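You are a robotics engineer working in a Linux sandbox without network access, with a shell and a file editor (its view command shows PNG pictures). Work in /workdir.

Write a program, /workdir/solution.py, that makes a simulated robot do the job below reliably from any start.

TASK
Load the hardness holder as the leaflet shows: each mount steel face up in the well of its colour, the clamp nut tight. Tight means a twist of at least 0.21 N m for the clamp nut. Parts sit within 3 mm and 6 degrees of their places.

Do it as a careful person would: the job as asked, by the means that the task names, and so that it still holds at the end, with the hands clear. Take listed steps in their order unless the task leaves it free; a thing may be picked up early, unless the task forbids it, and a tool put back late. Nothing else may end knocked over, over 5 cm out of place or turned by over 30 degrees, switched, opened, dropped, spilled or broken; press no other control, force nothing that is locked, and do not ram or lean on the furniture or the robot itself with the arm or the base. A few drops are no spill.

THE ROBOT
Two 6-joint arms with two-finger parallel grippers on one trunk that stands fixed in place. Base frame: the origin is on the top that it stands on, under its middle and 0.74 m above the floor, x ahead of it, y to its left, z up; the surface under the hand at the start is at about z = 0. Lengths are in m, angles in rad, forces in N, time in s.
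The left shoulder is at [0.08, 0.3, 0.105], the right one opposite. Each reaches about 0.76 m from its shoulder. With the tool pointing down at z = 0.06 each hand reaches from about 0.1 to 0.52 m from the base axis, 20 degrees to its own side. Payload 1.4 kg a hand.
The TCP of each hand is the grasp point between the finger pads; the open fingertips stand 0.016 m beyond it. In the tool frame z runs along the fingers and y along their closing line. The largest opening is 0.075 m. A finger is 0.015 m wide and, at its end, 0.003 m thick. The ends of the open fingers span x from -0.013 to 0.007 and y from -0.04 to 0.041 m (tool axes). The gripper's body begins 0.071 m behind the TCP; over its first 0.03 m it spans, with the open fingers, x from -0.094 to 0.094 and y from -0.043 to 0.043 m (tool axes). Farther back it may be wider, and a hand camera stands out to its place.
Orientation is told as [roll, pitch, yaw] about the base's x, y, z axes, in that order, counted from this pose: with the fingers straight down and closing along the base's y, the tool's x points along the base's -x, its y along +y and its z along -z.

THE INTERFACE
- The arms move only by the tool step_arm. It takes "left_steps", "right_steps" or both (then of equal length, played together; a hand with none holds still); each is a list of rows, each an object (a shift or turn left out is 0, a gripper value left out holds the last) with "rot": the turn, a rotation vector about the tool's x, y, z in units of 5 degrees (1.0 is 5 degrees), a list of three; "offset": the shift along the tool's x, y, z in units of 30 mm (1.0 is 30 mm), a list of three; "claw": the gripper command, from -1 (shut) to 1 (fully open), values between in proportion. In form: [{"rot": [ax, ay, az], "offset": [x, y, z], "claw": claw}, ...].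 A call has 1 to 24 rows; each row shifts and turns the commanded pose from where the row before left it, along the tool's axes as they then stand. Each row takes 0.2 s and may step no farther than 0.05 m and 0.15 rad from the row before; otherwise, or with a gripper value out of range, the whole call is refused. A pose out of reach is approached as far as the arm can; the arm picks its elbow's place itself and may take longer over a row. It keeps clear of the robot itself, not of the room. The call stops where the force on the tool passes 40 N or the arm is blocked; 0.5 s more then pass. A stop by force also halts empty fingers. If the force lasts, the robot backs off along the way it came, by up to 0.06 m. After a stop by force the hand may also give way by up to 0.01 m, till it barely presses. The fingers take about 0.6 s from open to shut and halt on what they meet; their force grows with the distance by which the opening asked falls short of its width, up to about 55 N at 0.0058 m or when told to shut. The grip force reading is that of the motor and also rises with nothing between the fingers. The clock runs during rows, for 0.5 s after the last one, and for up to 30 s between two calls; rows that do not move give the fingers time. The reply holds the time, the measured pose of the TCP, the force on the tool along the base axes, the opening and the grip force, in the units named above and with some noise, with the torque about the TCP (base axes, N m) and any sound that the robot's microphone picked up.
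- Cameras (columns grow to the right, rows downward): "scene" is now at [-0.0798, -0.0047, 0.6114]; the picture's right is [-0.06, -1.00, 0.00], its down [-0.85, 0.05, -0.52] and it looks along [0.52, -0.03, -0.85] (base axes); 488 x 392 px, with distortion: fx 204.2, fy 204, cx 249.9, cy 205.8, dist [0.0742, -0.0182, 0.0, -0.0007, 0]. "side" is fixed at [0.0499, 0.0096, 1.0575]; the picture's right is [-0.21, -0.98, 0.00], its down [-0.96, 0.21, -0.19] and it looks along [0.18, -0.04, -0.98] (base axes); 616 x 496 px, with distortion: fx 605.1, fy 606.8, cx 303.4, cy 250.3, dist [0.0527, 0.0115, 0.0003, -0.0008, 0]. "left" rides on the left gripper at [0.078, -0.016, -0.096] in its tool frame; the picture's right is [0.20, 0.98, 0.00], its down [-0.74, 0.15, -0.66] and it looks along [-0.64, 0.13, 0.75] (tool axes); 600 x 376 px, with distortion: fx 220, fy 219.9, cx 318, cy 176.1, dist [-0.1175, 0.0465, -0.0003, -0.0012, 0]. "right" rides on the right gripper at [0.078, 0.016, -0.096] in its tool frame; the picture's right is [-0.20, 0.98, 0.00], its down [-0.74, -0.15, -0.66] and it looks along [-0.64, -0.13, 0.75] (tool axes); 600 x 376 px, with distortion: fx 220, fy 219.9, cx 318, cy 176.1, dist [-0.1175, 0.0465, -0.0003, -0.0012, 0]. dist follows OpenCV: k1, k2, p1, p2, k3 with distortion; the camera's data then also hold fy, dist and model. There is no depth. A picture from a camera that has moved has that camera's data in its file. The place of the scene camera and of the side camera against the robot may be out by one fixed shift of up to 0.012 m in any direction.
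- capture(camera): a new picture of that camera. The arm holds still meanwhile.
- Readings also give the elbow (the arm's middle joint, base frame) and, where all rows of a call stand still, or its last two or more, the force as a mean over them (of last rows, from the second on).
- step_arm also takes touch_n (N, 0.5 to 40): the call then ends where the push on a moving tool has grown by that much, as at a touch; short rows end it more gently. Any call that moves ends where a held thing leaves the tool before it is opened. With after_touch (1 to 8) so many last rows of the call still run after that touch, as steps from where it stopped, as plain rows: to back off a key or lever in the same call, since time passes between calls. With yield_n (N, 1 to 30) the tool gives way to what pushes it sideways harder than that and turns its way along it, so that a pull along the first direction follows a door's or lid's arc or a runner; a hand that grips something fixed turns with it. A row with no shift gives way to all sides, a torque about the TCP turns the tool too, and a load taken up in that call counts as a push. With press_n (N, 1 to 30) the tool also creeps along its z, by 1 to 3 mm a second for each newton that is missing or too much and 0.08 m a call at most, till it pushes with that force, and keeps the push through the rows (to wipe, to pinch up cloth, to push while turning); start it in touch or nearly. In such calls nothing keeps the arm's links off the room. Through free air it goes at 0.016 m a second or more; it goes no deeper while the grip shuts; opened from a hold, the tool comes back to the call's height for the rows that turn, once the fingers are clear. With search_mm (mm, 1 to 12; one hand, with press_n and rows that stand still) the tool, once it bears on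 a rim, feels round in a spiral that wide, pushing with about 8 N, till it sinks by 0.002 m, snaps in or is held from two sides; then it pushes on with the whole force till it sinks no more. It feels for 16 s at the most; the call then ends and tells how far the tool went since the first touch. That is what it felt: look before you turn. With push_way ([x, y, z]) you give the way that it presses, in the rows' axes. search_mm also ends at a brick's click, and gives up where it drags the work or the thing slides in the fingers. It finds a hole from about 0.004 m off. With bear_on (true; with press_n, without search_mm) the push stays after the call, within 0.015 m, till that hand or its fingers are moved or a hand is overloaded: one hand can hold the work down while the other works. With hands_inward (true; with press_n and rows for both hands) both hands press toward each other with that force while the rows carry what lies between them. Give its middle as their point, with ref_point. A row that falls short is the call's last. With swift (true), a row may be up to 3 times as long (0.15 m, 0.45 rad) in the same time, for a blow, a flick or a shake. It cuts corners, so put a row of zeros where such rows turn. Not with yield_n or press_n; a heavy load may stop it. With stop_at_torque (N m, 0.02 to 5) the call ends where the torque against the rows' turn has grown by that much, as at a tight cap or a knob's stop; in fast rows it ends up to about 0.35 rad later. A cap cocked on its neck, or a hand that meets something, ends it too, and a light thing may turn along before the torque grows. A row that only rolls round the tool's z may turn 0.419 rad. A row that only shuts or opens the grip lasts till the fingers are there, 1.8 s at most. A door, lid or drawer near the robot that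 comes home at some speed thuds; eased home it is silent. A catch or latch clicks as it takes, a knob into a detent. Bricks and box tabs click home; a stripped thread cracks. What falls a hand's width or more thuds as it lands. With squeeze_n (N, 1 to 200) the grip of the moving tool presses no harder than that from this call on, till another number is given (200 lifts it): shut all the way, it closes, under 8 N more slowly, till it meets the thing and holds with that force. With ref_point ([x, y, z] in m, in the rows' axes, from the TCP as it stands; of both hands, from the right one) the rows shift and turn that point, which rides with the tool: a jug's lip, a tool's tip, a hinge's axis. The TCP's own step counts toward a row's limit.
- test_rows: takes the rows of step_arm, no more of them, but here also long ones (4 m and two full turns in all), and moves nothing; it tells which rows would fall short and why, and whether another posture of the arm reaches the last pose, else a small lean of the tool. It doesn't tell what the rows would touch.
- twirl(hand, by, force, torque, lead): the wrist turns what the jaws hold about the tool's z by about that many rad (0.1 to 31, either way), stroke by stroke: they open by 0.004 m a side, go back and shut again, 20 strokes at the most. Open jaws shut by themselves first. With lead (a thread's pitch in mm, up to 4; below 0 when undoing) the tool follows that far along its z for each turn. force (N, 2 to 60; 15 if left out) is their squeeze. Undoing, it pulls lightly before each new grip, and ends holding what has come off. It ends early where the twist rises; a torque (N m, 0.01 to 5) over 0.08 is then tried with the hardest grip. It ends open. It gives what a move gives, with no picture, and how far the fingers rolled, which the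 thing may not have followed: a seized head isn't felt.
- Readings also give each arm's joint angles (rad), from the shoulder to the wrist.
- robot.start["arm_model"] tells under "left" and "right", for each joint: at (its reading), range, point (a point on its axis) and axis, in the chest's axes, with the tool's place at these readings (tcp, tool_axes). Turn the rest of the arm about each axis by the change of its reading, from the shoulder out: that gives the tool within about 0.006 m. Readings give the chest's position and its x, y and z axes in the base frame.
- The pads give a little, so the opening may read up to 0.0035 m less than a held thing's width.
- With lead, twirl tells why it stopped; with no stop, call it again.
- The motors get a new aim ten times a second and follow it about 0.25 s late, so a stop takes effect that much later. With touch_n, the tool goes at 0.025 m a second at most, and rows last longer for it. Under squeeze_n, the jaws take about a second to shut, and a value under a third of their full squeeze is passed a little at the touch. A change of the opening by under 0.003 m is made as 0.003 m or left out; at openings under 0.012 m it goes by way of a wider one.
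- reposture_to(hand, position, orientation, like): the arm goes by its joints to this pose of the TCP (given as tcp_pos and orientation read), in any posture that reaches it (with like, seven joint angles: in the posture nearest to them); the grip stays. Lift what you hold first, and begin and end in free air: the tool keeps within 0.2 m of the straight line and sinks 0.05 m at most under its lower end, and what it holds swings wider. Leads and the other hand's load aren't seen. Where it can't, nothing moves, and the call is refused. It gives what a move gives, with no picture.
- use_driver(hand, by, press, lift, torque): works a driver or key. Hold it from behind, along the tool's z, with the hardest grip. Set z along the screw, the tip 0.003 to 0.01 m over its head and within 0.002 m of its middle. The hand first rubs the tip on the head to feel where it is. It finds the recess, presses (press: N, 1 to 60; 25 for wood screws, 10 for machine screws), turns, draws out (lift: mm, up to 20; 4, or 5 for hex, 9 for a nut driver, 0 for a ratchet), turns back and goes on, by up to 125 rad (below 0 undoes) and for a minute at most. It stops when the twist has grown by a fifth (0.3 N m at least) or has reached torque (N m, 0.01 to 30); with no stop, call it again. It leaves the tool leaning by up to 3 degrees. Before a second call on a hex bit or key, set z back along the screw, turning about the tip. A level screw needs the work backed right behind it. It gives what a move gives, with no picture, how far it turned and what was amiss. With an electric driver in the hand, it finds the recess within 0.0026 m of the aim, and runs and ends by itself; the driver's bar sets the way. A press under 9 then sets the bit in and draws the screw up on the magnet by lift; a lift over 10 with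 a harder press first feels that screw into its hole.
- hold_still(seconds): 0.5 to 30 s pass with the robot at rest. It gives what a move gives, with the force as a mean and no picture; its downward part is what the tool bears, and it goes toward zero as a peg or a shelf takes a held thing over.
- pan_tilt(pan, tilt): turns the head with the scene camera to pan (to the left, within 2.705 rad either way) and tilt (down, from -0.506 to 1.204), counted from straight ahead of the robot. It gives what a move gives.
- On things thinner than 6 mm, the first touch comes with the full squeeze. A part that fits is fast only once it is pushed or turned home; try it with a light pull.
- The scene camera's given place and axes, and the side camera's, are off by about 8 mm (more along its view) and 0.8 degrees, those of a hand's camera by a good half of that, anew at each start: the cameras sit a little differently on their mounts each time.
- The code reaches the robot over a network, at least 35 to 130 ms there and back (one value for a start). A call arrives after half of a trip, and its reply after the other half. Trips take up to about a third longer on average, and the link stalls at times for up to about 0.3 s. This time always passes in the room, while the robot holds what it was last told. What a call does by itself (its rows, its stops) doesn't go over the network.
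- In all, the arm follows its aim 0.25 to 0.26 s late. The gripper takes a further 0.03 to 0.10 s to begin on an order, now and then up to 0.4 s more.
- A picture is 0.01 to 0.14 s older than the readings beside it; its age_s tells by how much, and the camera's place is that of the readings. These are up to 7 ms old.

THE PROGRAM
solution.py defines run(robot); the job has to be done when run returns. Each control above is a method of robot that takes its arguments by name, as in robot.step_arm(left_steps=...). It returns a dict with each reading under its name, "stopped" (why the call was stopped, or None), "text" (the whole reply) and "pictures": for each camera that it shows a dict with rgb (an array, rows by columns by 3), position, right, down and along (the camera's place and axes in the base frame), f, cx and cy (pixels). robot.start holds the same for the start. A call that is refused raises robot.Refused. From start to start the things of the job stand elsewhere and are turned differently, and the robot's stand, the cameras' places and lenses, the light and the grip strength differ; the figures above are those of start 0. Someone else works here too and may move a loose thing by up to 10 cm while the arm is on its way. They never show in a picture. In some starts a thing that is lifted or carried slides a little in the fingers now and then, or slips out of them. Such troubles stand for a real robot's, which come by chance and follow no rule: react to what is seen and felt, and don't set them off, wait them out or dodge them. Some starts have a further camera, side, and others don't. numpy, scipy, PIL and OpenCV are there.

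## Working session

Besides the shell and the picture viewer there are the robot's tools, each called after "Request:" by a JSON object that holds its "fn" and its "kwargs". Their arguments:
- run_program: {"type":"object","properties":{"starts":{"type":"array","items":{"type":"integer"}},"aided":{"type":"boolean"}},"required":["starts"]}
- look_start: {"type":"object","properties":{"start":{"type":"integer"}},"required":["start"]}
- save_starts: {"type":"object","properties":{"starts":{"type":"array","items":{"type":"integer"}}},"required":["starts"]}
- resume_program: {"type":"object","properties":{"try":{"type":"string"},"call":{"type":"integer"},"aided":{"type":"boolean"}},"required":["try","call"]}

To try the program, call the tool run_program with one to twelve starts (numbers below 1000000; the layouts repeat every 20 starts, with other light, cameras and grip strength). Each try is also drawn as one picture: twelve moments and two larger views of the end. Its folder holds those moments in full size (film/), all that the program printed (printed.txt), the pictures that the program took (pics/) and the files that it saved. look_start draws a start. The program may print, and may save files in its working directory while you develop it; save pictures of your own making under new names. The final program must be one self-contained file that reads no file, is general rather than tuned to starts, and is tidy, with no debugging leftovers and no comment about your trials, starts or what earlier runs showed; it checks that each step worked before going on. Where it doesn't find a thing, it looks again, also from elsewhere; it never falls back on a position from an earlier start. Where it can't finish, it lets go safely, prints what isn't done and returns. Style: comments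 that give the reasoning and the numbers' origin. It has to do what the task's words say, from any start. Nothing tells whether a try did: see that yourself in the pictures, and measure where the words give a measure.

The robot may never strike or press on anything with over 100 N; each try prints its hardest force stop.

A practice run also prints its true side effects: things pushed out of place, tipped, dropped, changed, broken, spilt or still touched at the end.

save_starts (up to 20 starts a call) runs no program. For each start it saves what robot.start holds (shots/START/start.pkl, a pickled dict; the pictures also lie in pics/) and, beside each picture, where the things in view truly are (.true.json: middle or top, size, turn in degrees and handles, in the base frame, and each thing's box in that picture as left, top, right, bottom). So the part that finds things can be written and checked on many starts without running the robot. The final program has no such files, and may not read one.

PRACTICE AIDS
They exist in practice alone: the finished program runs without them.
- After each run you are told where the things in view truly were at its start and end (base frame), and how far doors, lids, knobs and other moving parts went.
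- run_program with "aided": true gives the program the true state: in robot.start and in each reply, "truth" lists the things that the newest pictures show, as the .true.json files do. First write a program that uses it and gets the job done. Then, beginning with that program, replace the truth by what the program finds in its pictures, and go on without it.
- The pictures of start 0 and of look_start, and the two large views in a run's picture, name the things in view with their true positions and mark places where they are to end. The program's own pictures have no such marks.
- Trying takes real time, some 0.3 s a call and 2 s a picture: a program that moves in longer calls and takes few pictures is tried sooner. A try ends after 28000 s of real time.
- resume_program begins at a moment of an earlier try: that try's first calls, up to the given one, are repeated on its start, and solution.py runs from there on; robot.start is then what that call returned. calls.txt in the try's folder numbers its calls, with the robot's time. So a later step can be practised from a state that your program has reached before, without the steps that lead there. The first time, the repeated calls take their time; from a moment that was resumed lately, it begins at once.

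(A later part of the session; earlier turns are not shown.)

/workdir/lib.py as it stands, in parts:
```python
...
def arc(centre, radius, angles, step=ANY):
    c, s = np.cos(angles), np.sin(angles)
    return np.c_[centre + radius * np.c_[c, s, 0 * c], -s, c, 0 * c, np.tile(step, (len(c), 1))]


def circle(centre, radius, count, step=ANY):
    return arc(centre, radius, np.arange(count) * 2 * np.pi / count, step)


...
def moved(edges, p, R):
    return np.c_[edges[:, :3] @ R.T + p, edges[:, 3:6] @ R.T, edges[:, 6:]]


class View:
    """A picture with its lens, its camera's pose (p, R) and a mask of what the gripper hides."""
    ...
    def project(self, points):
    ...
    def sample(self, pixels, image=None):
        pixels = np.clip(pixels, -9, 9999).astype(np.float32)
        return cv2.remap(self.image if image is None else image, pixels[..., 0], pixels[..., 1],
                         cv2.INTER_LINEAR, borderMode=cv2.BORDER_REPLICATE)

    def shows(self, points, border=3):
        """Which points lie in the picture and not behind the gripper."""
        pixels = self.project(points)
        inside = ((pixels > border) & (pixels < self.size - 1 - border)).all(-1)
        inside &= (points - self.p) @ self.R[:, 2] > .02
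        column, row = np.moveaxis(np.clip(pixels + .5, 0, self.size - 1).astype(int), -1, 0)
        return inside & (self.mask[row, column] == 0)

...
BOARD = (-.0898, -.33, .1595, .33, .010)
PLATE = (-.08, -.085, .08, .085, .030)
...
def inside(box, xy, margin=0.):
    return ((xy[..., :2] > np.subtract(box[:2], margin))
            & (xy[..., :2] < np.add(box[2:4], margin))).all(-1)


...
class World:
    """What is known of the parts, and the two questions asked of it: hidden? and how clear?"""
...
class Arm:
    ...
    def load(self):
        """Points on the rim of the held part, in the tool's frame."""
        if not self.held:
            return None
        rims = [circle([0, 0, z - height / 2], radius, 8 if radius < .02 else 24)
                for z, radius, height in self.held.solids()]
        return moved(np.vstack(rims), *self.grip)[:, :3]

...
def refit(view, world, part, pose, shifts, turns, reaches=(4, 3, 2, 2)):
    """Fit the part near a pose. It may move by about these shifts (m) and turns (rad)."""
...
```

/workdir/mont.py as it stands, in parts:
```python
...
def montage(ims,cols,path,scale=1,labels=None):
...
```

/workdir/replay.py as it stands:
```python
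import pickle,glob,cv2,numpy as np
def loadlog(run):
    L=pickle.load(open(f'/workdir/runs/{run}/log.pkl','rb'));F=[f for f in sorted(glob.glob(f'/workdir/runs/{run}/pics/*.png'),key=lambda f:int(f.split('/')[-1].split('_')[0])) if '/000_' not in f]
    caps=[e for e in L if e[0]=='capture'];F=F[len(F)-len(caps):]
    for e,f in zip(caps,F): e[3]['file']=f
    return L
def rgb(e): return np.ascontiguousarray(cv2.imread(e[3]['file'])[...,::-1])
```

Request:
{"fn": "run_program", "kwargs": {"starts": [21,22,23,24,25,26,27,28,31,32,33,36], "aided": true}}

```text
start 21: the program ran to its end; ended at 46 s after 27 calls; force stops 0; side effects: none; picture: runs/011_start21/film.png
truly, at the start (base frame, m): polished mount middle [0.42, 0.12, 0.02], turned -92.0 degrees; polished mount middle [0.406, -0.109, 0.02], turned 147.0 degrees; polished mount middle [0.303, 0.126, 0.02], turned 96.0 degrees; polished mount middle [0.15, -0.326, 0.01], turned -62.0 degrees; polished mount middle [0.156, -0.061, 0.01], turned 89.0 degrees; polished mount middle [0.229, 0.103, 0.02], turned -44.0 degrees; guide pin middle [0.198, 0.216, 0.027], turned 175.0 degrees; guide pin middle [0.168, 0.226, 0.017], turned 124.0 degrees; window cover middle [0.314, -0.395, 0.02], turned -126.0 degrees; clamp washer middle [0.23, 0.165, 0.02], turned -90.0 degrees; clamp nut middle [0.364, 0.178, 0.018], turned 95.0 degrees; blue t-shirt middle [0.312, 0.372, 0.044], its own corners (two of the hem, then the upper outer ends) [[0.32, 0.278, 0.003], [0.294, 0.382, 0.002], [0.441, 0.291, 0.012], [0.253, 0.303, 0.001]], the middle of its top edge [0.344, 0.482, 0.005], 12% lying open; hardness holder leaflet middle [0.581, -0.14, 0.133], turned -89.0 degrees; grey kit board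 middle [0.315, -0.1, 0.011], turned -90.0 degrees; holder base middle [0.28, -0.1, 0.045], turned -90.0 degrees; yellow duster middle [0.267, -0.589, 0.018], its own corners [[0.304, -0.517, 0.001], [0.345, -0.631, 0.001], [0.293, -0.664, 0.016], [0.185, -0.599, 0.001]], 23% lying open
truly, at the end (base frame, m): polished mount middle [0.42, 0.12, 0.02], turned -92.0 degrees; polished mount middle [0.406, -0.109, 0.02], turned 147.0 degrees; polished mount middle [0.303, 0.126, 0.02], turned 96.0 degrees; polished mount middle [0.15, -0.326, 0.01], turned -62.0 degrees; polished mount middle [0.156, -0.061, 0.01], turned 89.0 degrees; polished mount middle [0.229, 0.103, 0.02], turned -44.0 degrees; guide pin middle [0.198, 0.216, 0.027], turned 175.0 degrees; guide pin middle [0.168, 0.226, 0.017], turned 124.0 degrees; window cover middle [0.314, -0.395, 0.02], turned -126.0 degrees; clamp washer middle [0.23, 0.165, 0.02], turned -90.0 degrees; clamp nut middle [0.364, 0.178, 0.018], turned 95.0 degrees; blue t-shirt middle [0.312, 0.373, 0.043], its own corners (two of the hem, then the upper outer ends) [[0.32, 0.278, 0.003], [0.294, 0.382, 0.002], [0.442, 0.292, 0.012], [0.253, 0.303, 0.001]], the middle of its top edge [0.344, 0.482, 0.005], 12% lying open; yellow duster middle [0.267, -0.589, 0.018], its own corners [[0.304, -0.517, 0.001], [0.345, -0.631, 0.001], [0.293, -0.664, 0.016], [0.185, -0.599, 0.001]], 23% lying open; holder base middle [0.28, -0.1, 0.045], turned -90.0 degrees; grey kit board middle [0.315, -0.1, 0.011], turned -90.0 degrees; hardness holder leaflet middle [0.581, -0.14, 0.133], turned -89.0 degrees
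calls 27 clock 46.5 real 129

start 22: the program ran to its end; ended at 57 s after 33 calls; force stops 0; side effects: none; picture: runs/011_start22/film.png
truly, at the start (base frame, m): polished mount middle [0.401, -0.037, 0.02], turned 89.0 degrees; polished mount middle [0.235, -0.229, 0.02], turned -86.0 degrees; polished mount middle [0.162, 0.213, 0.015], turned -86.0 degrees; polished mount middle [0.246, -0.379, 0.02], turned -100.0 degrees; polished mount middle [0.408, -0.177, 0.02], turned 153.0 degrees; polished mount middle [0.214, 0.053, 0.02], turned 70.0 degrees; guide pin middle [0.231, 0.114, 0.027], turned 30.0 degrees; guide pin middle [0.306, 0.243, 0.017], turned 84.0 degrees; window cover middle [0.355, -0.305, 0.02], turned -90.0 degrees; clamp washer middle [0.23, 0.165, 0.02], turned -90.0 degrees; clamp nut middle [0.421, 0.125, 0.018], turned -168.0 degrees; blue t-shirt middle [0.312, 0.372, 0.044], its own corners (two of the hem, then the upper outer ends) [[0.32, 0.278, 0.003], [0.294, 0.382, 0.002], [0.441, 0.291, 0.012], [0.253, 0.303, 0.001]], the middle of its top edge [0.344, 0.482, 0.005], 12% lying open; hardness holder leaflet middle [0.573, -0.144, 0.133], turned -86.0 degrees; grey kit board middle [0.315, -0.1, 0.011], turned -90.0 degrees; holder base middle [0.28, -0.1, 0.045], turned -90.0 degrees; yellow duster middle [0.267, -0.589, 0.018], its own corners [[0.304, -0.517, 0.001], [0.345, -0.631, 0.001], [0.293, -0.664, 0.016], [0.185, -0.599, 0.001]], 23% lying open
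truly, at the end (base frame, m): polished mount middle [0.401, -0.037, 0.02], turned 89.0 degrees; polished mount middle [0.235, -0.229, 0.02], turned -86.0 degrees; polished mount middle [0.162, 0.213, 0.015], turned -86.0 degrees; polished mount middle [0.246, -0.379, 0.02], turned -100.0 degrees; polished mount middle [0.408, -0.177, 0.02], turned 153.0 degrees; polished mount middle [0.214, 0.053, 0.02], turned 70.0 degrees; guide pin middle [0.231, 0.114, 0.027], turned 30.0 degrees; guide pin middle [0.306, 0.243, 0.017], turned 84.0 degrees; window cover middle [0.355, -0.305, 0.02], turned -90.0 degrees; clamp washer middle [0.23, 0.165, 0.02], turned -90.0 degrees; clamp nut middle [0.421, 0.125, 0.018], turned -168.0 degrees; blue t-shirt middle [0.312, 0.372, 0.044], its own corners (two of the hem, then the upper outer ends) [[0.32, 0.278, 0.003], [0.294, 0.382, 0.002], [0.441, 0.291, 0.012], [0.253, 0.303, 0.001]], the middle of its top edge [0.344, 0.482, 0.005], 12% lying open; yellow duster middle [0.267, -0.589, 0.018], its own corners [[0.304, -0.517, 0.001], [0.345, -0.631, 0.001], [0.293, -0.664, 0.016], [0.185, -0.599, 0.001]], 23% lying open; holder base middle [0.28, -0.1, 0.045], turned -90.0 degrees; grey kit board middle [0.315, -0.1, 0.011], turned -90.0 degrees; hardness holder leaflet middle [0.573, -0.144, 0.133], turned -86.0 degrees
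calls 33 clock 57.0 real 55

start 23: the program ran to its end; ended at 55 s after 34 calls; force stops 0; side effects: none; picture: runs/011_start23/film.png
truly, at the start (base frame, m): polished mount middle [0.404, 0.165, 0.02], turned 8.0 degrees; polished mount middle [0.23, -0.245, 0.02], turned -23.0 degrees; polished mount middle [0.402, -0.021, 0.02], turned -56.0 degrees; polished mount middle [0.202, -0.369, 0.02], turned 158.0 degrees; polished mount middle [0.294, 0.255, 0.015], turned -3.0 degrees; polished mount middle [0.287, 0.178, 0.02], turned 168.0 degrees; guide pin middle [0.244, 0.013, 0.027], turned -118.0 degrees; guide pin middle [0.289, 0.023, 0.027], turned -88.0 degrees; window cover middle [0.355, -0.305, 0.02], turned -90.0 degrees; clamp washer middle [0.23, 0.165, 0.02], turned -90.0 degrees; clamp nut middle [0.344, 0.175, 0.018], turned 87.0 degrees; blue t-shirt middle [0.312, 0.372, 0.044], its own corners (two of the hem, then the upper outer ends) [[0.32, 0.278, 0.003], [0.294, 0.382, 0.002], [0.441, 0.291, 0.012], [0.253, 0.303, 0.001]], the middle of its top edge [0.344, 0.482, 0.005], 12% lying open; hardness holder leaflet middle [0.579, -0.16, 0.133], turned -92.0 degrees; grey kit board middle [0.315, -0.1, 0.011], turned -90.0 degrees; holder base middle [0.28, -0.1, 0.045], turned -90.0 degrees; yellow duster middle [0.267, -0.589, 0.018], its own corners [[0.304, -0.517, 0.001], [0.345, -0.631, 0.001], [0.293, -0.664, 0.016], [0.185, -0.599, 0.001]], 23% lying open
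truly, at the end (base frame, m): polished mount middle [0.404, 0.165, 0.02], turned 8.0 degrees; polished mount middle [0.23, -0.245, 0.02], turned -23.0 degrees; polished mount middle [0.402, -0.021, 0.02], turned -56.0 degrees; polished mount middle [0.202, -0.369, 0.02], turned 158.0 degrees; polished mount middle [0.294, 0.255, 0.015], turned -3.0 degrees; polished mount middle [0.287, 0.178, 0.02], turned 168.0 degrees; guide pin middle [0.244, 0.013, 0.027], turned -118.0 degrees; guide pin middle [0.289, 0.023, 0.027], turned -88.0 degrees; window cover middle [0.355, -0.305, 0.02], turned -90.0 degrees; clamp washer middle [0.23, 0.165, 0.02], turned -90.0 degrees; clamp nut middle [0.344, 0.175, 0.018], turned 87.0 degrees; blue t-shirt middle [0.312, 0.372, 0.044], its own corners (two of the hem, then the upper outer ends) [[0.32, 0.278, 0.003], [0.294, 0.382, 0.002], [0.441, 0.291, 0.012], [0.253, 0.303, 0.001]], the middle of its top edge [0.344, 0.482, 0.005], 12% lying open; yellow duster middle [0.267, -0.589, 0.018], its own corners [[0.304, -0.517, 0.001], [0.345, -0.631, 0.001], [0.293, -0.664, 0.016], [0.185, -0.599, 0.001]], 23% lying open; holder base middle [0.28, -0.1, 0.045], turned -90.0 degrees; hardness holder leaflet middle [0.579, -0.16, 0.133], turned -92.0 degrees; grey kit board middle [0.315, -0.1, 0.011], turned -90.0 degrees
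calls 34 clock 55.1 real 55

start 24: the program ran to its end; ended at 55 s after 35 calls; force stops 0; side effects: none; picture: runs/011_start24/film.png
truly, at the start (base frame, m): polished mount middle [0.382, 0.266, 0.02], turned -40.0 degrees; polished mount middle [0.202, -0.274, 0.02], turned 180.0 degrees; polished mount middle [0.394, 0.125, 0.02], turned -171.0 degrees; polished mount middle [0.155, -0.235, 0.01], turned 110.0 degrees; polished mount middle [0.299, 0.121, 0.02], turned 36.0 degrees; polished mount middle [0.143, 0.286, 0.01], turned -87.0 degrees; guide pin middle [0.404, -0.088, 0.027], turned -81.0 degrees; guide pin middle [0.405, 0.216, 0.027], turned 178.0 degrees; window cover middle [0.355, -0.205, 0.02], turned -90.0 degrees; clamp washer middle [0.23, 0.265, 0.02], turned -90.0 degrees; clamp nut middle [0.28, 0.286, 0.018], turned 76.0 degrees; blue t-shirt middle [0.312, 0.472, 0.044], its own corners (two of the hem, then the upper outer ends) [[0.32, 0.378, 0.003], [0.294, 0.482, 0.002], [0.441, 0.391, 0.012], [0.253, 0.403, 0.001]], the middle of its top edge [0.344, 0.582, 0.005], 12% lying open; yellow duster middle [0.267, -0.489, 0.018], its own corners [[0.304, -0.417, 0.001], [0.345, -0.531, 0.001], [0.293, -0.564, 0.016], [0.185, -0.499, 0.001]], 23% lying open; hardness holder leaflet middle [0.572, 0.034, 0.133], turned -95.0 degrees; grey kit board middle [0.315, 0.0, 0.011], turned -90.0 degrees; holder base middle [0.28, 0.0, 0.045], turned -90.0 degrees
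truly, at the end (base frame, m): polished mount middle [0.382, 0.266, 0.02], turned -40.0 degrees; polished mount middle [0.202, -0.274, 0.02], turned 180.0 degrees; polished mount middle [0.394, 0.125, 0.02], turned -171.0 degrees; polished mount middle [0.155, -0.235, 0.01], turned 110.0 degrees; polished mount middle [0.299, 0.121, 0.02], turned 36.0 degrees; polished mount middle [0.143, 0.286, 0.01], turned -87.0 degrees; guide pin middle [0.404, -0.088, 0.027], turned -81.0 degrees; guide pin middle [0.405, 0.216, 0.027], turned 178.0 degrees; window cover middle [0.355, -0.205, 0.02], turned -90.0 degrees; clamp washer middle [0.23, 0.265, 0.02], turned -90.0 degrees; clamp nut middle [0.28, 0.286, 0.018], turned 76.0 degrees; blue t-shirt middle [0.311, 0.472, 0.043], its own corners (two of the hem, then the upper outer ends) [[0.32, 0.378, 0.003], [0.294, 0.482, 0.002], [0.442, 0.392, 0.012], [0.253, 0.403, 0.001]], the middle of its top edge [0.344, 0.582, 0.005], 12% lying open; yellow duster middle [0.267, -0.489, 0.018], its own corners [[0.304, -0.417, 0.001], [0.345, -0.531, 0.001], [0.293, -0.564, 0.016], [0.185, -0.499, 0.001]], 23% lying open
calls 35 clock 55.0 real 155

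start 25: the program ran to its end; ended at 60 s after 40 calls; force stops 0; side effects: none; picture: runs/011_start25/film.png
truly, at the start (base frame, m): polished mount middle [0.282, 0.224, 0.02], turned 28.0 degrees; polished mount middle [0.231, 0.113, 0.02], turned 95.0 degrees; polished mount middle [0.404, -0.109, 0.02], turned 78.0 degrees; polished mount middle [0.178, 0.22, 0.015], turned -100.0 degrees; polished mount middle [0.359, 0.242, 0.015], turned -16.0 degrees; guide pin middle [0.233, 0.204, 0.027], turned 49.0 degrees; guide pin middle [0.283, 0.054, 0.027], turned 13.0 degrees; window cover middle [0.355, -0.305, 0.02], turned -90.0 degrees; clamp washer middle [0.23, 0.165, 0.02], turned -90.0 degrees; clamp nut middle [0.329, 0.04, 0.018], turned -94.0 degrees; blue t-shirt middle [0.312, 0.372, 0.044], its own corners (two of the hem, then the upper outer ends) [[0.32, 0.278, 0.003], [0.294, 0.382, 0.002], [0.441, 0.291, 0.012], [0.253, 0.303, 0.001]], the middle of its top edge [0.344, 0.482, 0.005], 12% lying open; hardness holder leaflet middle [0.571, -0.149, 0.133], turned -92.0 degrees; grey kit board middle [0.315, -0.1, 0.011], turned -90.0 degrees; holder base middle [0.28, -0.1, 0.045], turned -90.0 degrees; yellow duster middle [0.267, -0.589, 0.018], its own corners [[0.304, -0.517, 0.001], [0.345, -0.631, 0.001], [0.293, -0.664, 0.016], [0.185, -0.599, 0.001]], 23% lying open
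truly, at the end (base frame, m): polished mount middle [0.282, 0.224, 0.02], turned 28.0 degrees; polished mount middle [0.174, -0.377, 0.01], turned 147.0 degrees; polished mount middle [0.231, 0.113, 0.02], turned 95.0 degrees; polished mount middle [0.404, -0.109, 0.02], turned 78.0 degrees; polished mount middle [0.178, 0.22, 0.015], turned -100.0 degrees; polished mount middle [0.359, 0.242, 0.015], turned -16.0 degrees; guide pin middle [0.233, 0.204, 0.027], turned 49.0 degrees; guide pin middle [0.283, 0.054, 0.027], turned 13.0 degrees; window cover middle [0.355, -0.305, 0.02], turned -90.0 degrees; clamp washer middle [0.23, 0.165, 0.02], turned -90.0 degrees; clamp nut middle [0.329, 0.04, 0.018], turned -94.0 degrees; blue t-shirt middle [0.312, 0.372, 0.044], its own corners (two of the hem, then the upper outer ends) [[0.32, 0.278, 0.003], [0.294, 0.382, 0.002], [0.441, 0.291, 0.012], [0.253, 0.303, 0.001]], the middle of its top edge [0.344, 0.482, 0.005], 12% lying open; yellow duster middle [0.267, -0.589, 0.018], its own corners [[0.304, -0.517, 0.001], [0.345, -0.631, 0.001], [0.293, -0.664, 0.016], [0.185, -0.599, 0.001]], 23% lying open; holder base middle [0.28, -0.1, 0.045], turned -90.0 degrees; grey kit board middle [0.315, -0.1, 0.011], turned -90.0 degrees; hardness holder leaflet middle [0.571, -0.149, 0.133], turned -92.0 degrees
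calls 40 clock 60.0 real 76

start 26: the program ran to its end; ended at 54 s after 31 calls; force stops 0; side effects: none; picture: runs/011_start26/film.png
truly, at the start (base frame, m): polished mount middle [0.321, 0.076, 0.02], turned -17.0 degrees; polished mount middle [0.208, -0.231, 0.02], turned -3.0 degrees; polished mount middle [0.174, 0.192, 0.015], turned -67.0 degrees; polished mount middle [0.156, -0.33, 0.01], turned -105.0 degrees; polished mount middle [0.283, 0.244, 0.015], turned -74.0 degrees; polished mount middle [0.396, 0.208, 0.02], turned 3.0 degrees; guide pin middle [0.359, 0.182, 0.027], turned -8.0 degrees; guide pin middle [0.391, -0.172, 0.027], turned 64.0 degrees; window cover middle [0.355, -0.305, 0.02], turned -90.0 degrees; clamp washer middle [0.23, 0.165, 0.02], turned -90.0 degrees; clamp nut middle [0.418, -0.005, 0.018], turned 176.0 degrees; blue t-shirt middle [0.312, 0.372, 0.044], its own corners (two of the hem, then the upper outer ends) [[0.32, 0.278, 0.003], [0.294, 0.382, 0.002], [0.441, 0.291, 0.012], [0.253, 0.303, 0.001]], the middle of its top edge [0.344, 0.482, 0.005], 12% lying open; grey kit board middle [0.315, -0.1, 0.011], turned -90.0 degrees; holder base middle [0.28, -0.1, 0.045], turned -90.0 degrees; hardness holder leaflet middle [0.566, -0.056, 0.133], turned -90.0 degrees; yellow duster middle [0.267, -0.589, 0.018], its own corners [[0.304, -0.517, 0.001], [0.345, -0.631, 0.001], [0.293, -0.664, 0.016], [0.185, -0.599, 0.001]], 23% lying open
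truly, at the end (base frame, m): polished mount middle [0.321, 0.076, 0.02], turned -17.0 degrees; polished mount middle [0.208, -0.231, 0.02], turned -3.0 degrees; polished mount middle [0.174, 0.192, 0.015], turned -67.0 degrees; polished mount middle [0.156, -0.33, 0.01], turned -105.0 degrees; polished mount middle [0.283, 0.244, 0.015], turned -74.0 degrees; polished mount middle [0.396, 0.208, 0.02], turned 3.0 degrees; guide pin middle [0.359, 0.182, 0.027], turned -8.0 degrees; guide pin middle [0.391, -0.172, 0.027], turned 64.0 degrees; window cover middle [0.355, -0.305, 0.02], turned -90.0 degrees; clamp washer middle [0.23, 0.165, 0.02], turned -90.0 degrees; clamp nut middle [0.418, -0.005, 0.018], turned 176.0 degrees; blue t-shirt middle [0.312, 0.372, 0.044], its own corners (two of the hem, then the upper outer ends) [[0.32, 0.278, 0.003], [0.294, 0.382, 0.002], [0.441, 0.291, 0.012], [0.253, 0.303, 0.001]], the middle of its top edge [0.344, 0.482, 0.005], 12% lying open; yellow duster middle [0.267, -0.589, 0.018], its own corners [[0.304, -0.517, 0.001], [0.345, -0.631, 0.001], [0.293, -0.664, 0.016], [0.185, -0.599, 0.001]], 23% lying open; holder base middle [0.28, -0.1, 0.045], turned -90.0 degrees; grey kit board middle [0.315, -0.1, 0.011], turned -90.0 degrees
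calls 31 clock 53.5 real 121

start 27: the program ran to its end; ended at 52 s after 34 calls; force stops 0; side effects: none; picture: runs/011_start27/film.png
truly, at the start (base frame, m): polished mount middle [0.367, 0.191, 0.02], turned -41.0 degrees; polished mount middle [0.213, -0.229, 0.02], turned -28.0 degrees; polished mount middle [0.293, 0.243, 0.015], turned 32.0 degrees; polished mount middle [0.193, -0.342, 0.02], turned -13.0 degrees; polished mount middle [0.159, 0.207, 0.01], turned -62.0 degrees; polished mount middle [0.404, -0.16, 0.02], turned 155.0 degrees; guide pin middle [0.304, 0.096, 0.027], turned 117.0 degrees; guide pin middle [0.23, 0.063, 0.027], turned -117.0 degrees; window cover middle [0.348, -0.323, 0.02], turned -84.0 degrees; clamp washer middle [0.23, 0.165, 0.02], turned -90.0 degrees; clamp nut middle [0.161, -0.021, 0.008], turned -72.0 degrees; blue t-shirt middle [0.312, 0.372, 0.044], its own corners (two of the hem, then the upper outer ends) [[0.32, 0.278, 0.003], [0.294, 0.382, 0.002], [0.441, 0.291, 0.012], [0.253, 0.303, 0.001]], the middle of its top edge [0.344, 0.482, 0.005], 12% lying open; grey kit board middle [0.315, -0.1, 0.011], turned -90.0 degrees; holder base middle [0.28, -0.1, 0.045], turned -90.0 degrees; hardness holder leaflet middle [0.582, -0.058, 0.133], turned -92.0 degrees; yellow duster middle [0.267, -0.589, 0.018], its own corners [[0.304, -0.517, 0.001], [0.345, -0.631, 0.001], [0.293, -0.664, 0.016], [0.185, -0.599, 0.001]], 23% lying open
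truly, at the end (base frame, m): polished mount middle [0.367, 0.191, 0.02], turned -41.0 degrees; polished mount middle [0.213, -0.229, 0.02], turned -28.0 degrees; polished mount middle [0.293, 0.243, 0.015], turned 32.0 degrees; polished mount middle [0.193, -0.342, 0.02], turned -13.0 degrees; polished mount middle [0.159, 0.207, 0.01], turned -62.0 degrees; polished mount middle [0.404, -0.16, 0.02], turned 155.0 degrees; guide pin middle [0.304, 0.096, 0.027], turned 117.0 degrees; guide pin middle [0.23, 0.063, 0.027], turned -117.0 degrees; window cover middle [0.348, -0.323, 0.02], turned -84.0 degrees; clamp washer middle [0.23, 0.165, 0.02], turned -90.0 degrees; clamp nut middle [0.161, -0.021, 0.008], turned -72.0 degrees; blue t-shirt middle [0.31, 0.372, 0.042], its own corners (two of the hem, then the upper outer ends) [[0.32, 0.278, 0.003], [0.294, 0.382, 0.002], [0.442, 0.292, 0.012], [0.253, 0.303, 0.001]], the middle of its top edge [0.344, 0.482, 0.005], 12% lying open; yellow duster middle [0.267, -0.589, 0.018], its own corners [[0.304, -0.517, 0.001], [0.345, -0.631, 0.001], [0.293, -0.664, 0.016], [0.185, -0.599, 0.001]], 23% lying open; holder base middle [0.28, -0.1, 0.045], turned -90.0 degrees; grey kit board middle [0.315, -0.1, 0.011], turned -90.0 degrees
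calls 34 clock 52.4 real 138

start 28: the program ran to its end; ended at 53 s after 33 calls; force stops 0; side effects: none; picture: runs/011_start28/film.png
truly, at the start (base frame, m): polished mount middle [0.246, 0.246, 0.014], turned -148.0 degrees; polished mount middle [0.244, -0.257, 0.02], turned 156.0 degrees; polished mount middle [0.339, 0.218, 0.02], turned 165.0 degrees; polished mount middle [0.23, -0.363, 0.02], turned 83.0 degrees; polished mount middle [0.166, 0.197, 0.01], turned -4.0 degrees; polished mount middle [0.294, 0.046, 0.02], turned 88.0 degrees; guide pin middle [0.297, 0.242, 0.017], turned -86.0 degrees; guide pin middle [0.173, -0.11, 0.017], turned 100.0 degrees; window cover middle [0.355, -0.305, 0.02], turned -90.0 degrees; clamp washer middle [0.23, 0.165, 0.02], turned -90.0 degrees; clamp nut middle [0.335, 0.145, 0.018], turned 51.0 degrees; blue t-shirt middle [0.312, 0.372, 0.044], its own corners (two of the hem, then the upper outer ends) [[0.32, 0.278, 0.003], [0.294, 0.382, 0.002], [0.441, 0.291, 0.012], [0.253, 0.303, 0.001]], the middle of its top edge [0.344, 0.482, 0.005], 12% lying open; grey kit board middle [0.315, -0.1, 0.011], turned -90.0 degrees; holder base middle [0.28, -0.1, 0.045], turned -90.0 degrees; hardness holder leaflet middle [0.596, -0.05, 0.133], turned -90.0 degrees; yellow duster middle [0.267, -0.589, 0.018], its own corners [[0.304, -0.517, 0.001], [0.345, -0.631, 0.001], [0.293, -0.664, 0.016], [0.185, -0.599, 0.001]], 23% lying open
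truly, at the end (base frame, m): polished mount middle [0.246, 0.246, 0.014], turned -148.0 degrees; polished mount middle [0.244, -0.257, 0.02], turned 156.0 degrees; polished mount middle [0.339, 0.218, 0.02], turned 165.0 degrees; polished mount middle [0.23, -0.363, 0.02], turned 83.0 degrees; polished mount middle [0.166, 0.197, 0.01], turned -4.0 degrees; polished mount middle [0.294, 0.046, 0.02], turned 88.0 degrees; guide pin middle [0.297, 0.242, 0.017], turned -86.0 degrees; guide pin middle [0.173, -0.11, 0.017], turned 100.0 degrees; window cover middle [0.355, -0.305, 0.02], turned -90.0 degrees; clamp washer middle [0.23, 0.165, 0.02], turned -90.0 degrees; clamp nut middle [0.335, 0.145, 0.018], turned 51.0 degrees; blue t-shirt middle [0.312, 0.372, 0.044], its own corners (two of the hem, then the upper outer ends) [[0.32, 0.278, 0.003], [0.294, 0.382, 0.002], [0.441, 0.291, 0.012], [0.253, 0.303, 0.001]], the middle of its top edge [0.344, 0.482, 0.005], 12% lying open; yellow duster middle [0.267, -0.589, 0.018], its own corners [[0.304, -0.517, 0.001], [0.345, -0.631, 0.001], [0.293, -0.664, 0.016], [0.185, -0.599, 0.001]], 23% lying open; holder base middle [0.28, -0.1, 0.045], turned -90.0 degrees; grey kit board middle [0.315, -0.1, 0.011], turned -90.0 degrees
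calls 33 clock 52.8 real 54

start 31: the program ran to its end; ended at 56 s after 31 calls; force stops 0; side effects: none; picture: runs/011_start31/film.png
truly, at the start (base frame, m): polished mount middle [0.429, 0.3, 0.02], turned -126.0 degrees; polished mount middle [0.407, 0.15, 0.02], turned 99.0 degrees; polished mount middle [0.366, 0.409, 0.015], turned -173.0 degrees; polished mount middle [0.178, -0.246, 0.015], turned -9.0 degrees; polished mount middle [0.422, 0.092, 0.02], turned -14.0 degrees; polished mount middle [0.227, 0.389, 0.016], turned 151.0 degrees; guide pin middle [0.416, -0.027, 0.027], turned 178.0 degrees; guide pin middle [0.327, 0.207, 0.027], turned -169.0 degrees; window cover middle [0.355, -0.199, 0.02], turned 178.0 degrees; clamp washer middle [0.23, 0.315, 0.02], turned -90.0 degrees; clamp nut middle [0.159, 0.08, 0.008], turned 135.0 degrees; yellow duster middle [0.267, -0.439, 0.018], its own corners [[0.304, -0.367, 0.001], [0.345, -0.481, 0.001], [0.293, -0.514, 0.016], [0.185, -0.449, 0.001]], 23% lying open; blue t-shirt middle [0.312, 0.522, 0.044], its own corners (two of the hem, then the upper outer ends) [[0.32, 0.428, 0.003], [0.294, 0.532, 0.002], [0.441, 0.441, 0.012], [0.253, 0.453, 0.001]], the middle of its top edge [0.344, 0.632, 0.005], 12% lying open; grey kit board middle [0.315, 0.05, 0.011], turned -90.0 degrees; holder base middle [0.28, 0.05, 0.045], turned -90.0 degrees; hardness holder leaflet middle [0.596, 0.045, 0.133], turned -91.0 degrees
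truly, at the end (base frame, m): polished mount middle [0.429, 0.3, 0.02], turned -126.0 degrees; polished mount middle [0.407, 0.15, 0.02], turned 99.0 degrees; polished mount middle [0.366, 0.409, 0.015], turned -173.0 degrees; polished mount middle [0.178, -0.246, 0.015], turned -9.0 degrees; polished mount middle [0.422, 0.092, 0.02], turned -14.0 degrees; polished mount middle [0.227, 0.389, 0.016], turned 151.0 degrees; guide pin middle [0.416, -0.027, 0.027], turned 178.0 degrees; guide pin middle [0.327, 0.207, 0.027], turned -169.0 degrees; window cover middle [0.355, -0.199, 0.02], turned 178.0 degrees; clamp washer middle [0.23, 0.315, 0.02], turned -90.0 degrees; clamp nut middle [0.159, 0.08, 0.008], turned 135.0 degrees; blue t-shirt middle [0.312, 0.522, 0.044], its own corners (two of the hem, then the upper outer ends) [[0.32, 0.428, 0.003], [0.294, 0.532, 0.002], [0.441, 0.441, 0.012], [0.253, 0.453, 0.001]], the middle of its top edge [0.344, 0.632, 0.005], 12% lying open; yellow duster middle [0.267, -0.439, 0.018], its own corners [[0.304, -0.367, 0.001], [0.345, -0.481, 0.001], [0.293, -0.514, 0.016], [0.185, -0.449, 0.001]], 23% lying open; holder base middle [0.28, 0.05, 0.045], turned -90.0 degrees; grey kit board middle [0.315, 0.05, 0.011], turned -90.0 degrees
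calls 31 clock 56.2 real 56

start 32: the program ran to its end; ended at 48 s after 31 calls; force stops 0; side effects: none; picture: runs/011_start32/film.png
truly, at the start (base frame, m): polished mount middle [0.36, 0.083, 0.02], turned -102.0 degrees; polished mount middle [0.16, -0.18, 0.02], turned -13.0 degrees; polished mount middle [0.251, 0.201, 0.02], turned 162.0 degrees; polished mount middle [0.196, -0.281, 0.02], turned 172.0 degrees; polished mount middle [0.264, 0.339, 0.016], turned 152.0 degrees; polished mount middle [0.162, 0.324, 0.02], turned -57.0 degrees; guide pin middle [0.291, 0.281, 0.027], turned 31.0 degrees; guide pin middle [0.354, 0.023, 0.027], turned 140.0 degrees; window cover middle [0.305, -0.205, 0.02], turned -90.0 degrees; clamp washer middle [0.18, 0.265, 0.02], turned -90.0 degrees; clamp nut middle [0.131, 0.146, 0.013], turned 37.0 degrees; blue t-shirt middle [0.262, 0.472, 0.044], its own corners (two of the hem, then the upper outer ends) [[0.27, 0.378, 0.003], [0.244, 0.482, 0.002], [0.391, 0.391, 0.012], [0.203, 0.403, 0.001]], the middle of its top edge [0.294, 0.582, 0.005], 12% lying open; hardness holder leaflet middle [0.545, -0.047, 0.133], turned -88.0 degrees; yellow duster middle [0.217, -0.489, 0.018], its own corners [[0.254, -0.417, 0.001], [0.295, -0.531, 0.001], [0.243, -0.564, 0.016], [0.135, -0.499, 0.001]], 23% lying open; grey kit board middle [0.265, 0.0, 0.011], turned -90.0 degrees; holder base middle [0.23, 0.0, 0.045], turned -90.0 degrees
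truly, at the end (base frame, m): polished mount middle [0.36, 0.083, 0.02], turned -102.0 degrees; polished mount middle [0.16, -0.18, 0.02], turned -13.0 degrees; polished mount middle [0.251, 0.201, 0.02], turned 162.0 degrees; polished mount middle [0.196, -0.281, 0.02], turned 172.0 degrees; polished mount middle [0.264, 0.339, 0.016], turned 152.0 degrees; polished mount middle [0.162, 0.324, 0.02], turned -57.0 degrees; guide pin middle [0.291, 0.281, 0.027], turned 31.0 degrees; guide pin middle [0.354, 0.023, 0.027], turned 140.0 degrees; window cover middle [0.305, -0.205, 0.02], turned -90.0 degrees; clamp washer middle [0.18, 0.265, 0.02], turned -90.0 degrees; clamp nut middle [0.131, 0.146, 0.013], turned 37.0 degrees; blue t-shirt middle [0.257, 0.472, 0.041], its own corners (two of the hem, then the upper outer ends) [[0.27, 0.378, 0.003], [0.244, 0.482, 0.002], [0.392, 0.392, 0.012], [0.203, 0.403, 0.001]], the middle of its top edge [0.294, 0.582, 0.005], 13% lying open; yellow duster middle [0.217, -0.489, 0.018], its own corners [[0.254, -0.417, 0.001], [0.295, -0.531, 0.001], [0.243, -0.564, 0.016], [0.135, -0.499, 0.001]], 23% lying open
calls 31 clock 48.4 real 165

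start 33: the program ran to its end; ended at 61 s after 38 calls; force stops 0; side effects: none; picture: runs/011_start33/film.png
truly, at the start (base frame, m): polished mount middle [0.169, 0.09, 0.01], turned -15.0 degrees; polished mount middle [0.174, -0.265, 0.015], turned 46.0 degrees; polished mount middle [0.42, 0.257, 0.02], turned -138.0 degrees; polished mount middle [0.25, -0.118, 0.02], turned 62.0 degrees; polished mount middle [0.415, 0.159, 0.02], turned -7.0 degrees; polished mount middle [0.202, 0.327, 0.02], turned -68.0 degrees; guide pin middle [0.295, 0.173, 0.027], turned 72.0 degrees; guide pin middle [0.342, 0.311, 0.027], turned 85.0 degrees; window cover middle [0.351, -0.242, 0.02], turned -172.0 degrees; clamp washer middle [0.23, 0.265, 0.02], turned -90.0 degrees; clamp nut middle [0.317, 0.249, 0.018], turned 61.0 degrees; blue t-shirt middle [0.312, 0.472, 0.044], its own corners (two of the hem, then the upper outer ends) [[0.32, 0.378, 0.003], [0.294, 0.482, 0.002], [0.441, 0.391, 0.012], [0.253, 0.403, 0.001]], the middle of its top edge [0.344, 0.582, 0.005], 12% lying open; yellow duster middle [0.267, -0.489, 0.018], its own corners [[0.304, -0.417, 0.001], [0.345, -0.531, 0.001], [0.293, -0.564, 0.016], [0.185, -0.499, 0.001]], 23% lying open; grey kit board middle [0.315, 0.0, 0.011], turned -90.0 degrees; holder base middle [0.28, 0.0, 0.045], turned -90.0 degrees; hardness holder leaflet middle [0.588, 0.01, 0.133], turned -93.0 degrees
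truly, at the end (base frame, m): polished mount middle [0.169, 0.09, 0.01], turned -15.0 degrees; polished mount middle [0.174, -0.265, 0.015], turned 46.0 degrees; polished mount middle [0.42, 0.257, 0.02], turned -138.0 degrees; polished mount middle [0.25, -0.118, 0.02], turned 62.0 degrees; polished mount middle [0.415, 0.159, 0.02], turned -7.0 degrees; polished mount middle [0.202, 0.327, 0.02], turned -68.0 degrees; guide pin middle [0.295, 0.173, 0.027], turned 72.0 degrees; guide pin middle [0.342, 0.311, 0.027], turned 85.0 degrees; window cover middle [0.351, -0.242, 0.02], turned -172.0 degrees; clamp washer middle [0.23, 0.265, 0.02], turned -90.0 degrees; clamp nut middle [0.317, 0.249, 0.018], turned 61.0 degrees; blue t-shirt middle [0.312, 0.472, 0.044], its own corners (two of the hem, then the upper outer ends) [[0.32, 0.378, 0.003], [0.294, 0.482, 0.002], [0.441, 0.391, 0.012], [0.253, 0.403, 0.001]], the middle of its top edge [0.344, 0.582, 0.005], 12% lying open; yellow duster middle [0.267, -0.489, 0.018], its own corners [[0.304, -0.417, 0.001], [0.345, -0.531, 0.001], [0.293, -0.564, 0.016], [0.185, -0.499, 0.001]], 23% lying open
calls 38 clock 60.8 real 63

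start 36: the program ran to its end; ended at 49 s after 28 calls; force stops 0; side effects: none; picture: runs/011_start36/film.png
truly, at the start (base frame, m): polished mount middle [0.307, 0.306, 0.015], turned 6.0 degrees; polished mount middle [0.133, -0.126, 0.01], turned -130.0 degrees; polished mount middle [0.412, 0.077, 0.02], turned -89.0 degrees; polished mount middle [0.162, -0.069, 0.01], turned -173.0 degrees; polished mount middle [0.313, 0.214, 0.02], turned 176.0 degrees; polished mount middle [0.274, 0.105, 0.02], turned -98.0 degrees; guide pin middle [0.171, 0.066, 0.017], turned -39.0 degrees; guide pin middle [0.212, 0.107, 0.027], turned -63.0 degrees; window cover middle [0.355, -0.255, 0.02], turned -90.0 degrees; clamp washer middle [0.23, 0.215, 0.02], turned -90.0 degrees; clamp nut middle [0.414, 0.162, 0.018], turned -34.0 degrees; blue t-shirt middle [0.312, 0.422, 0.044], its own corners (two of the hem, then the upper outer ends) [[0.32, 0.328, 0.003], [0.294, 0.432, 0.002], [0.441, 0.341, 0.012], [0.253, 0.353, 0.001]], the middle of its top edge [0.344, 0.532, 0.005], 12% lying open; grey kit board middle [0.315, -0.05, 0.011], turned -90.0 degrees; holder base middle [0.28, -0.05, 0.045], turned -90.0 degrees; hardness holder leaflet middle [0.574, -0.05, 0.133], turned -88.0 degrees; yellow duster middle [0.267, -0.539, 0.018], its own corners [[0.304, -0.467, 0.001], [0.345, -0.581, 0.001], [0.293, -0.614, 0.016], [0.185, -0.549, 0.001]], 23% lying open
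truly, at the end (base frame, m): polished mount middle [0.307, 0.306, 0.015], turned 6.0 degrees; polished mount middle [0.133, -0.126, 0.01], turned -130.0 degrees; polished mount middle [0.412, 0.077, 0.02], turned -89.0 degrees; polished mount middle [0.162, -0.069, 0.01], turned -173.0 degrees; polished mount middle [0.313, 0.214, 0.02], turned 176.0 degrees; polished mount middle [0.274, 0.105, 0.02], turned -98.0 degrees; guide pin middle [0.171, 0.066, 0.017], turned -39.0 degrees; guide pin middle [0.212, 0.107, 0.027], turned -63.0 degrees; window cover middle [0.355, -0.255, 0.02], turned -90.0 degrees; clamp washer middle [0.23, 0.215, 0.02], turned -90.0 degrees; clamp nut middle [0.414, 0.162, 0.018], turned -34.0 degrees; blue t-shirt middle [0.312, 0.422, 0.044], its own corners (two of the hem, then the upper outer ends) [[0.32, 0.328, 0.003], [0.294, 0.432, 0.002], [0.441, 0.341, 0.012], [0.253, 0.353, 0.001]], the middle of its top edge [0.344, 0.532, 0.005], 12% lying open; yellow duster middle [0.267, -0.539, 0.018], its own corners [[0.304, -0.467, 0.001], [0.345, -0.581, 0.001], [0.293, -0.614, 0.016], [0.185, -0.549, 0.001]], 23% lying open; holder base middle [0.28, -0.05, 0.045], turned -90.0 degrees; grey kit board middle [0.315, -0.05, 0.011], turned -90.0 degrees
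calls 28 clock 48.6 real 108
```

```bash
cd /workdir && cat > ds.py <<'E'
import pickle,glob,numpy as np,cv2
from replay import *
import lib as S
np.set_printoptions(precision=1,suppress=True,linewidth=200)
KIND={'polished mount':'mount','guide pin':'pin','window cover':'cover','clamp washer':'washer','clamp nut':'nut'}
ORDER=['black','red','green','blue','yellow','white']
def dataset(run):
    L=loadlog(run);V=pickle.load(open(f'/workdir/runs/{run}/views.pkl','rb'));caps={e[1]:e for e in L if e[0]=='capture'}
    H=np.array([t['centre'] for t in L[0][1]['truth'] if t['name']=='holder base'][0])*[1,1,0]
    T=[t for t in L[0][1]['truth'] if t['name'] in KIND]
    if sum(t['name']=='polished mount' for t in T)<6: T.insert(1,dict(name='polished mount',centre=[.174,-.377,.01],tilt=0,yaw=147))
    ms=iter(ORDER);tr=[dict(kind=KIND[t['name']],colour=next(ms) if t['name']=='polished mount' else {'cover':'white','nut':'black'}.get(KIND[t['name']],'brass'),p=np.array(t['centre'])-H,tilt=t['tilt'],yaw=t['yaw']) for t in T]
    out=[]
    for v in V:
        e=caps[v['n']];pic=dict(e[3]['pictures'][v['hand']],rgb=rgb(e));w=S.View(pic);w.p,w.R,w.trusted,w.hand,w.n=v['p'],v['R'],v['trusted'],v['hand'],v['n']
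        w.mask=np.unpackbits(v['mask'])[:w.mask.size].reshape(w.mask.shape);w.rgb=pic['rgb'];out.append(w)
    return out,tr
RUNS=sorted(r.split('/')[-1] for r in glob.glob('/workdir/runs/011_*'))
E
cat > t7.py <<'E'
from ds import *
from mont import montage
ims=[];lab=[]
for run in RUNS:
    V,T=dataset(run);print(run,len(V),''.join('T' if v.trusted else '-' for v in V))
    for t in T:
        if t['kind']=='cover':continue
        c=[(np.linalg.norm(v.p-t['p']),i) for i,v in enumerate(V) if v.shows(t['p']+np.array([[.02,0,0],[-.02,0,0],[0,.02,0],[0,-.02,0]])).all()]
        if not c: print('unseen',t);ims.append(np.zeros((100,100,3),np.uint8));lab.append('');continue
        v=V[min(c)[1]];u=v.project(t['p'])
        ims.append(cv2.resize(cv2.getRectSubPix(v.rgb,(50,50),tuple(map(float,u))),None,fx=2,fy=2,interpolation=cv2.INTER_CUBIC));lab.append(run[-2:] if t['colour']=='black' and t['kind']=='mount' else '')
montage(ims,10,'v/a.png',1,lab)
E
python3 t7.py
```

```text
011_start21 10 TTTTTT-TTT
011_start22 11 TTT-TT--TTT
011_start23 13 TTTTTTTT-TTTT
011_start24 13 TTTTT-TTTTTTT
011_start25 15 TTTTTTT--TTT--T
011_start26 11 TTTTTTTTT-T
011_start27 13 TTTTTT--TTTT-
011_start28 12 TTTTT-TTTTT-
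011_start31 11 TTTTT-TTT-T
011_start32 11 TTTTT--TTTT
011_start33 14 TTTTTTT-TTTTT-
011_start36 11 TTTTTT-TTTT
```

View /workdir/v/a.png

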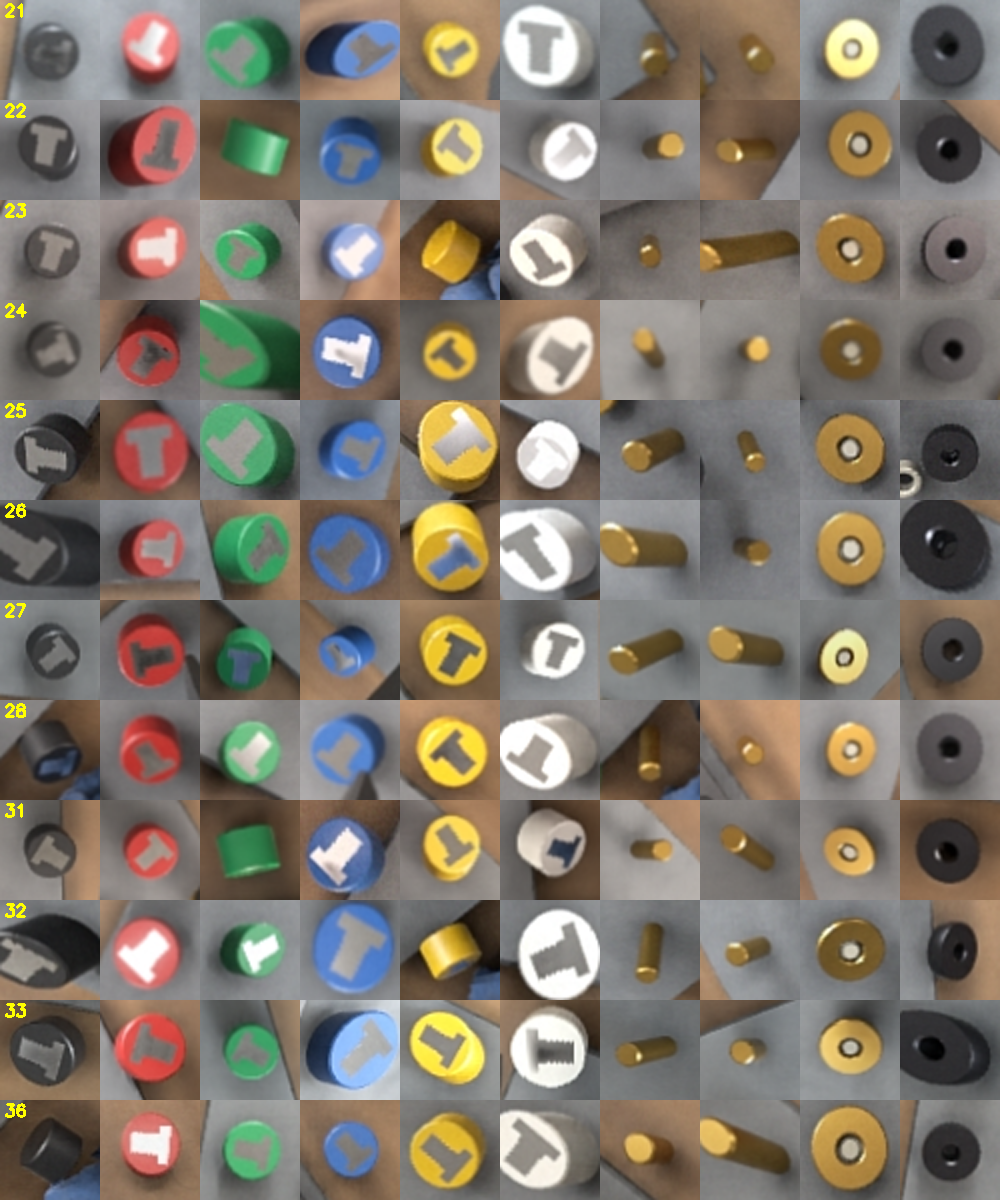

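```bash
cd /workdir && cat > t8.py <<'E'
from ds import *
from lib import *
def balance(view):
    pts=np.mgrid[BOARD[0]+.01:BOARD[2]:.01,BOARD[1]+.01:BOARD[3]:.01,.01:.011].reshape(3,-1).T
    pts=pts[view.shows(pts)&~inside(PLATE,pts,.02)]
    if len(pts)<20: return None
    return np.median(view.sample(view.project(pts)[None])[0],0)
def surf(view,part,p,R):
    eye=R.T@(view.p-p);b=np.arctan2(eye[1],eye[0]);half=part.height/2
    pts=[]
    if abs(eye[2])>.3*np.linalg.norm(eye): pts.append(circle([0,0,np.sign(eye[2])*half],part.radius*.84,20))
    n=int(20*np.hypot(*eye[:2])/np.linalg.norm(eye)*part.height/part.radius/2)
    if n>1: pts+=[arc([0,0,z*half],part.radius,b+np.linspace(-.8,.8,n)) for z in(-.4,.4)]
    P=moved(np.vstack(pts),p,R)[:,:3];P=P[view.shows(P)]
    return np.median(view.sample(view.project(P)[None])[0],0)
st={};bal=[]
for run in RUNS:
    V,T=dataset(run);w=World()
    B=[balance(v) for v in V];print(run,[tuple(b.astype(int).tolist()) if b is not None else None for b in B[:2]+B[-1:]])
    for v,b in zip(V,B):
        if b is None: continue
        for t in T:
            if t['tilt']>3 or t['kind']=='cover' or not v.shows(t['p'],20) or np.linalg.norm(v.p-t['p'])>.38: continue
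            part=[q for q in w.parts if q.kind==t['kind'] and q.colour==t['colour']][0]
            f=refit(v,w,part,(t['p'],np.eye(3)),np.diag([.003,.003,.0005]),[])
            if f.support<.5 or f.in_view<.8:continue
            c=surf(v,part,f.p,f.R)/b;h=cv2.cvtColor(c[None,None].astype(np.float32),cv2.COLOR_RGB2HSV)[0,0]
            st.setdefault((t['kind'],t['colour']),[]).append([(h[0]+60)%360-60,h[1]*100,h[2]*100,f.support*100])
for k,a in st.items(): print(k,len(a),*np.percentile(a,[0,5,50,95,100],axis=0).T.round())
E
python3 t8.py
```

```text
011_start21 [(132, 136, 137), (154, 161, 167), (156, 153, 155)]
011_start22 [(163, 159, 162), (163, 157, 160), (123, 129, 134)]
011_start23 [(135, 130, 128), (150, 142, 142), (149, 138, 135)]
011_start24 [(123, 119, 114), (134, 129, 125), (178, 172, 173)]
011_start25 [(138, 140, 143), (163, 165, 170), (151, 156, 164)]
011_start26 [(145, 147, 151), (144, 145, 147), (141, 139, 140)]
011_start27 [(102, 105, 106), (146, 148, 152), (137, 139, 144)]
011_start28 [(137, 134, 133), (159, 153, 153), (122, 119, 121)]
011_start31 [(160, 156, 152), (183, 177, 173), (156, 148, 144)]
011_start32 [(123, 125, 127), (158, 158, 161), (160, 162, 166)]
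011_start33 [(174, 178, 182), (151, 155, 155), (145, 146, 147)]
011_start36 [(127, 127, 125), (136, 136, 136), (137, 138, 141)]
('mount', 'black') 28 [-36. -35.  19. 240. 277.] [ 1.  1.  3. 12. 14.] [ 27.  31.  46.  90. 105.] [58. 74. 82. 90. 91.]
('mount', 'red') 38 [1. 2. 2. 4. 4.] [30. 43. 60. 68. 70.] [106. 110. 128. 164. 166.] [59. 75. 87. 94. 95.]
('mount', 'green') 22 [140. 140. 144. 147. 148.] [33. 34. 53. 62. 63.] [105. 108. 117. 135. 138.] [72. 72. 81. 90. 91.]
('mount', 'yellow') 26 [45. 45. 47. 53. 55.] [24. 43. 64. 77. 81.] [108. 124. 166. 184. 185.] [81. 81. 85. 91. 94.]
('nut', 'black') 27 [-58. -55. -22. 283. 286.] [ 3.  3.  4.  9. 13.] [ 26.  34.  47.  99. 104.] [50. 53. 65. 71. 74.]
('mount', 'white') 31 [  1.  21.  40. 189. 231.] [0. 1. 4. 6. 8.] [141. 147. 169. 213. 217.] [66. 75. 85. 90. 92.]
('pin', 'brass') 80 [30. 33. 38. 40. 43.] [30. 39. 55. 65. 75.] [ 46.  57.  69.  90. 110.] [66. 68. 84. 89. 91.]
('washer', 'brass') 51 [35. 37. 38. 50. 56.] [34. 37. 58. 63. 64.] [ 82.  87. 130. 171. 190.] [54. 67. 74. 84. 85.]
('mount', 'blue') 31 [210. 212. 215. 219. 224.] [33. 36. 53. 60. 63.] [ 59.  99. 123. 155. 160.] [65. 80. 89. 95. 97.]
```

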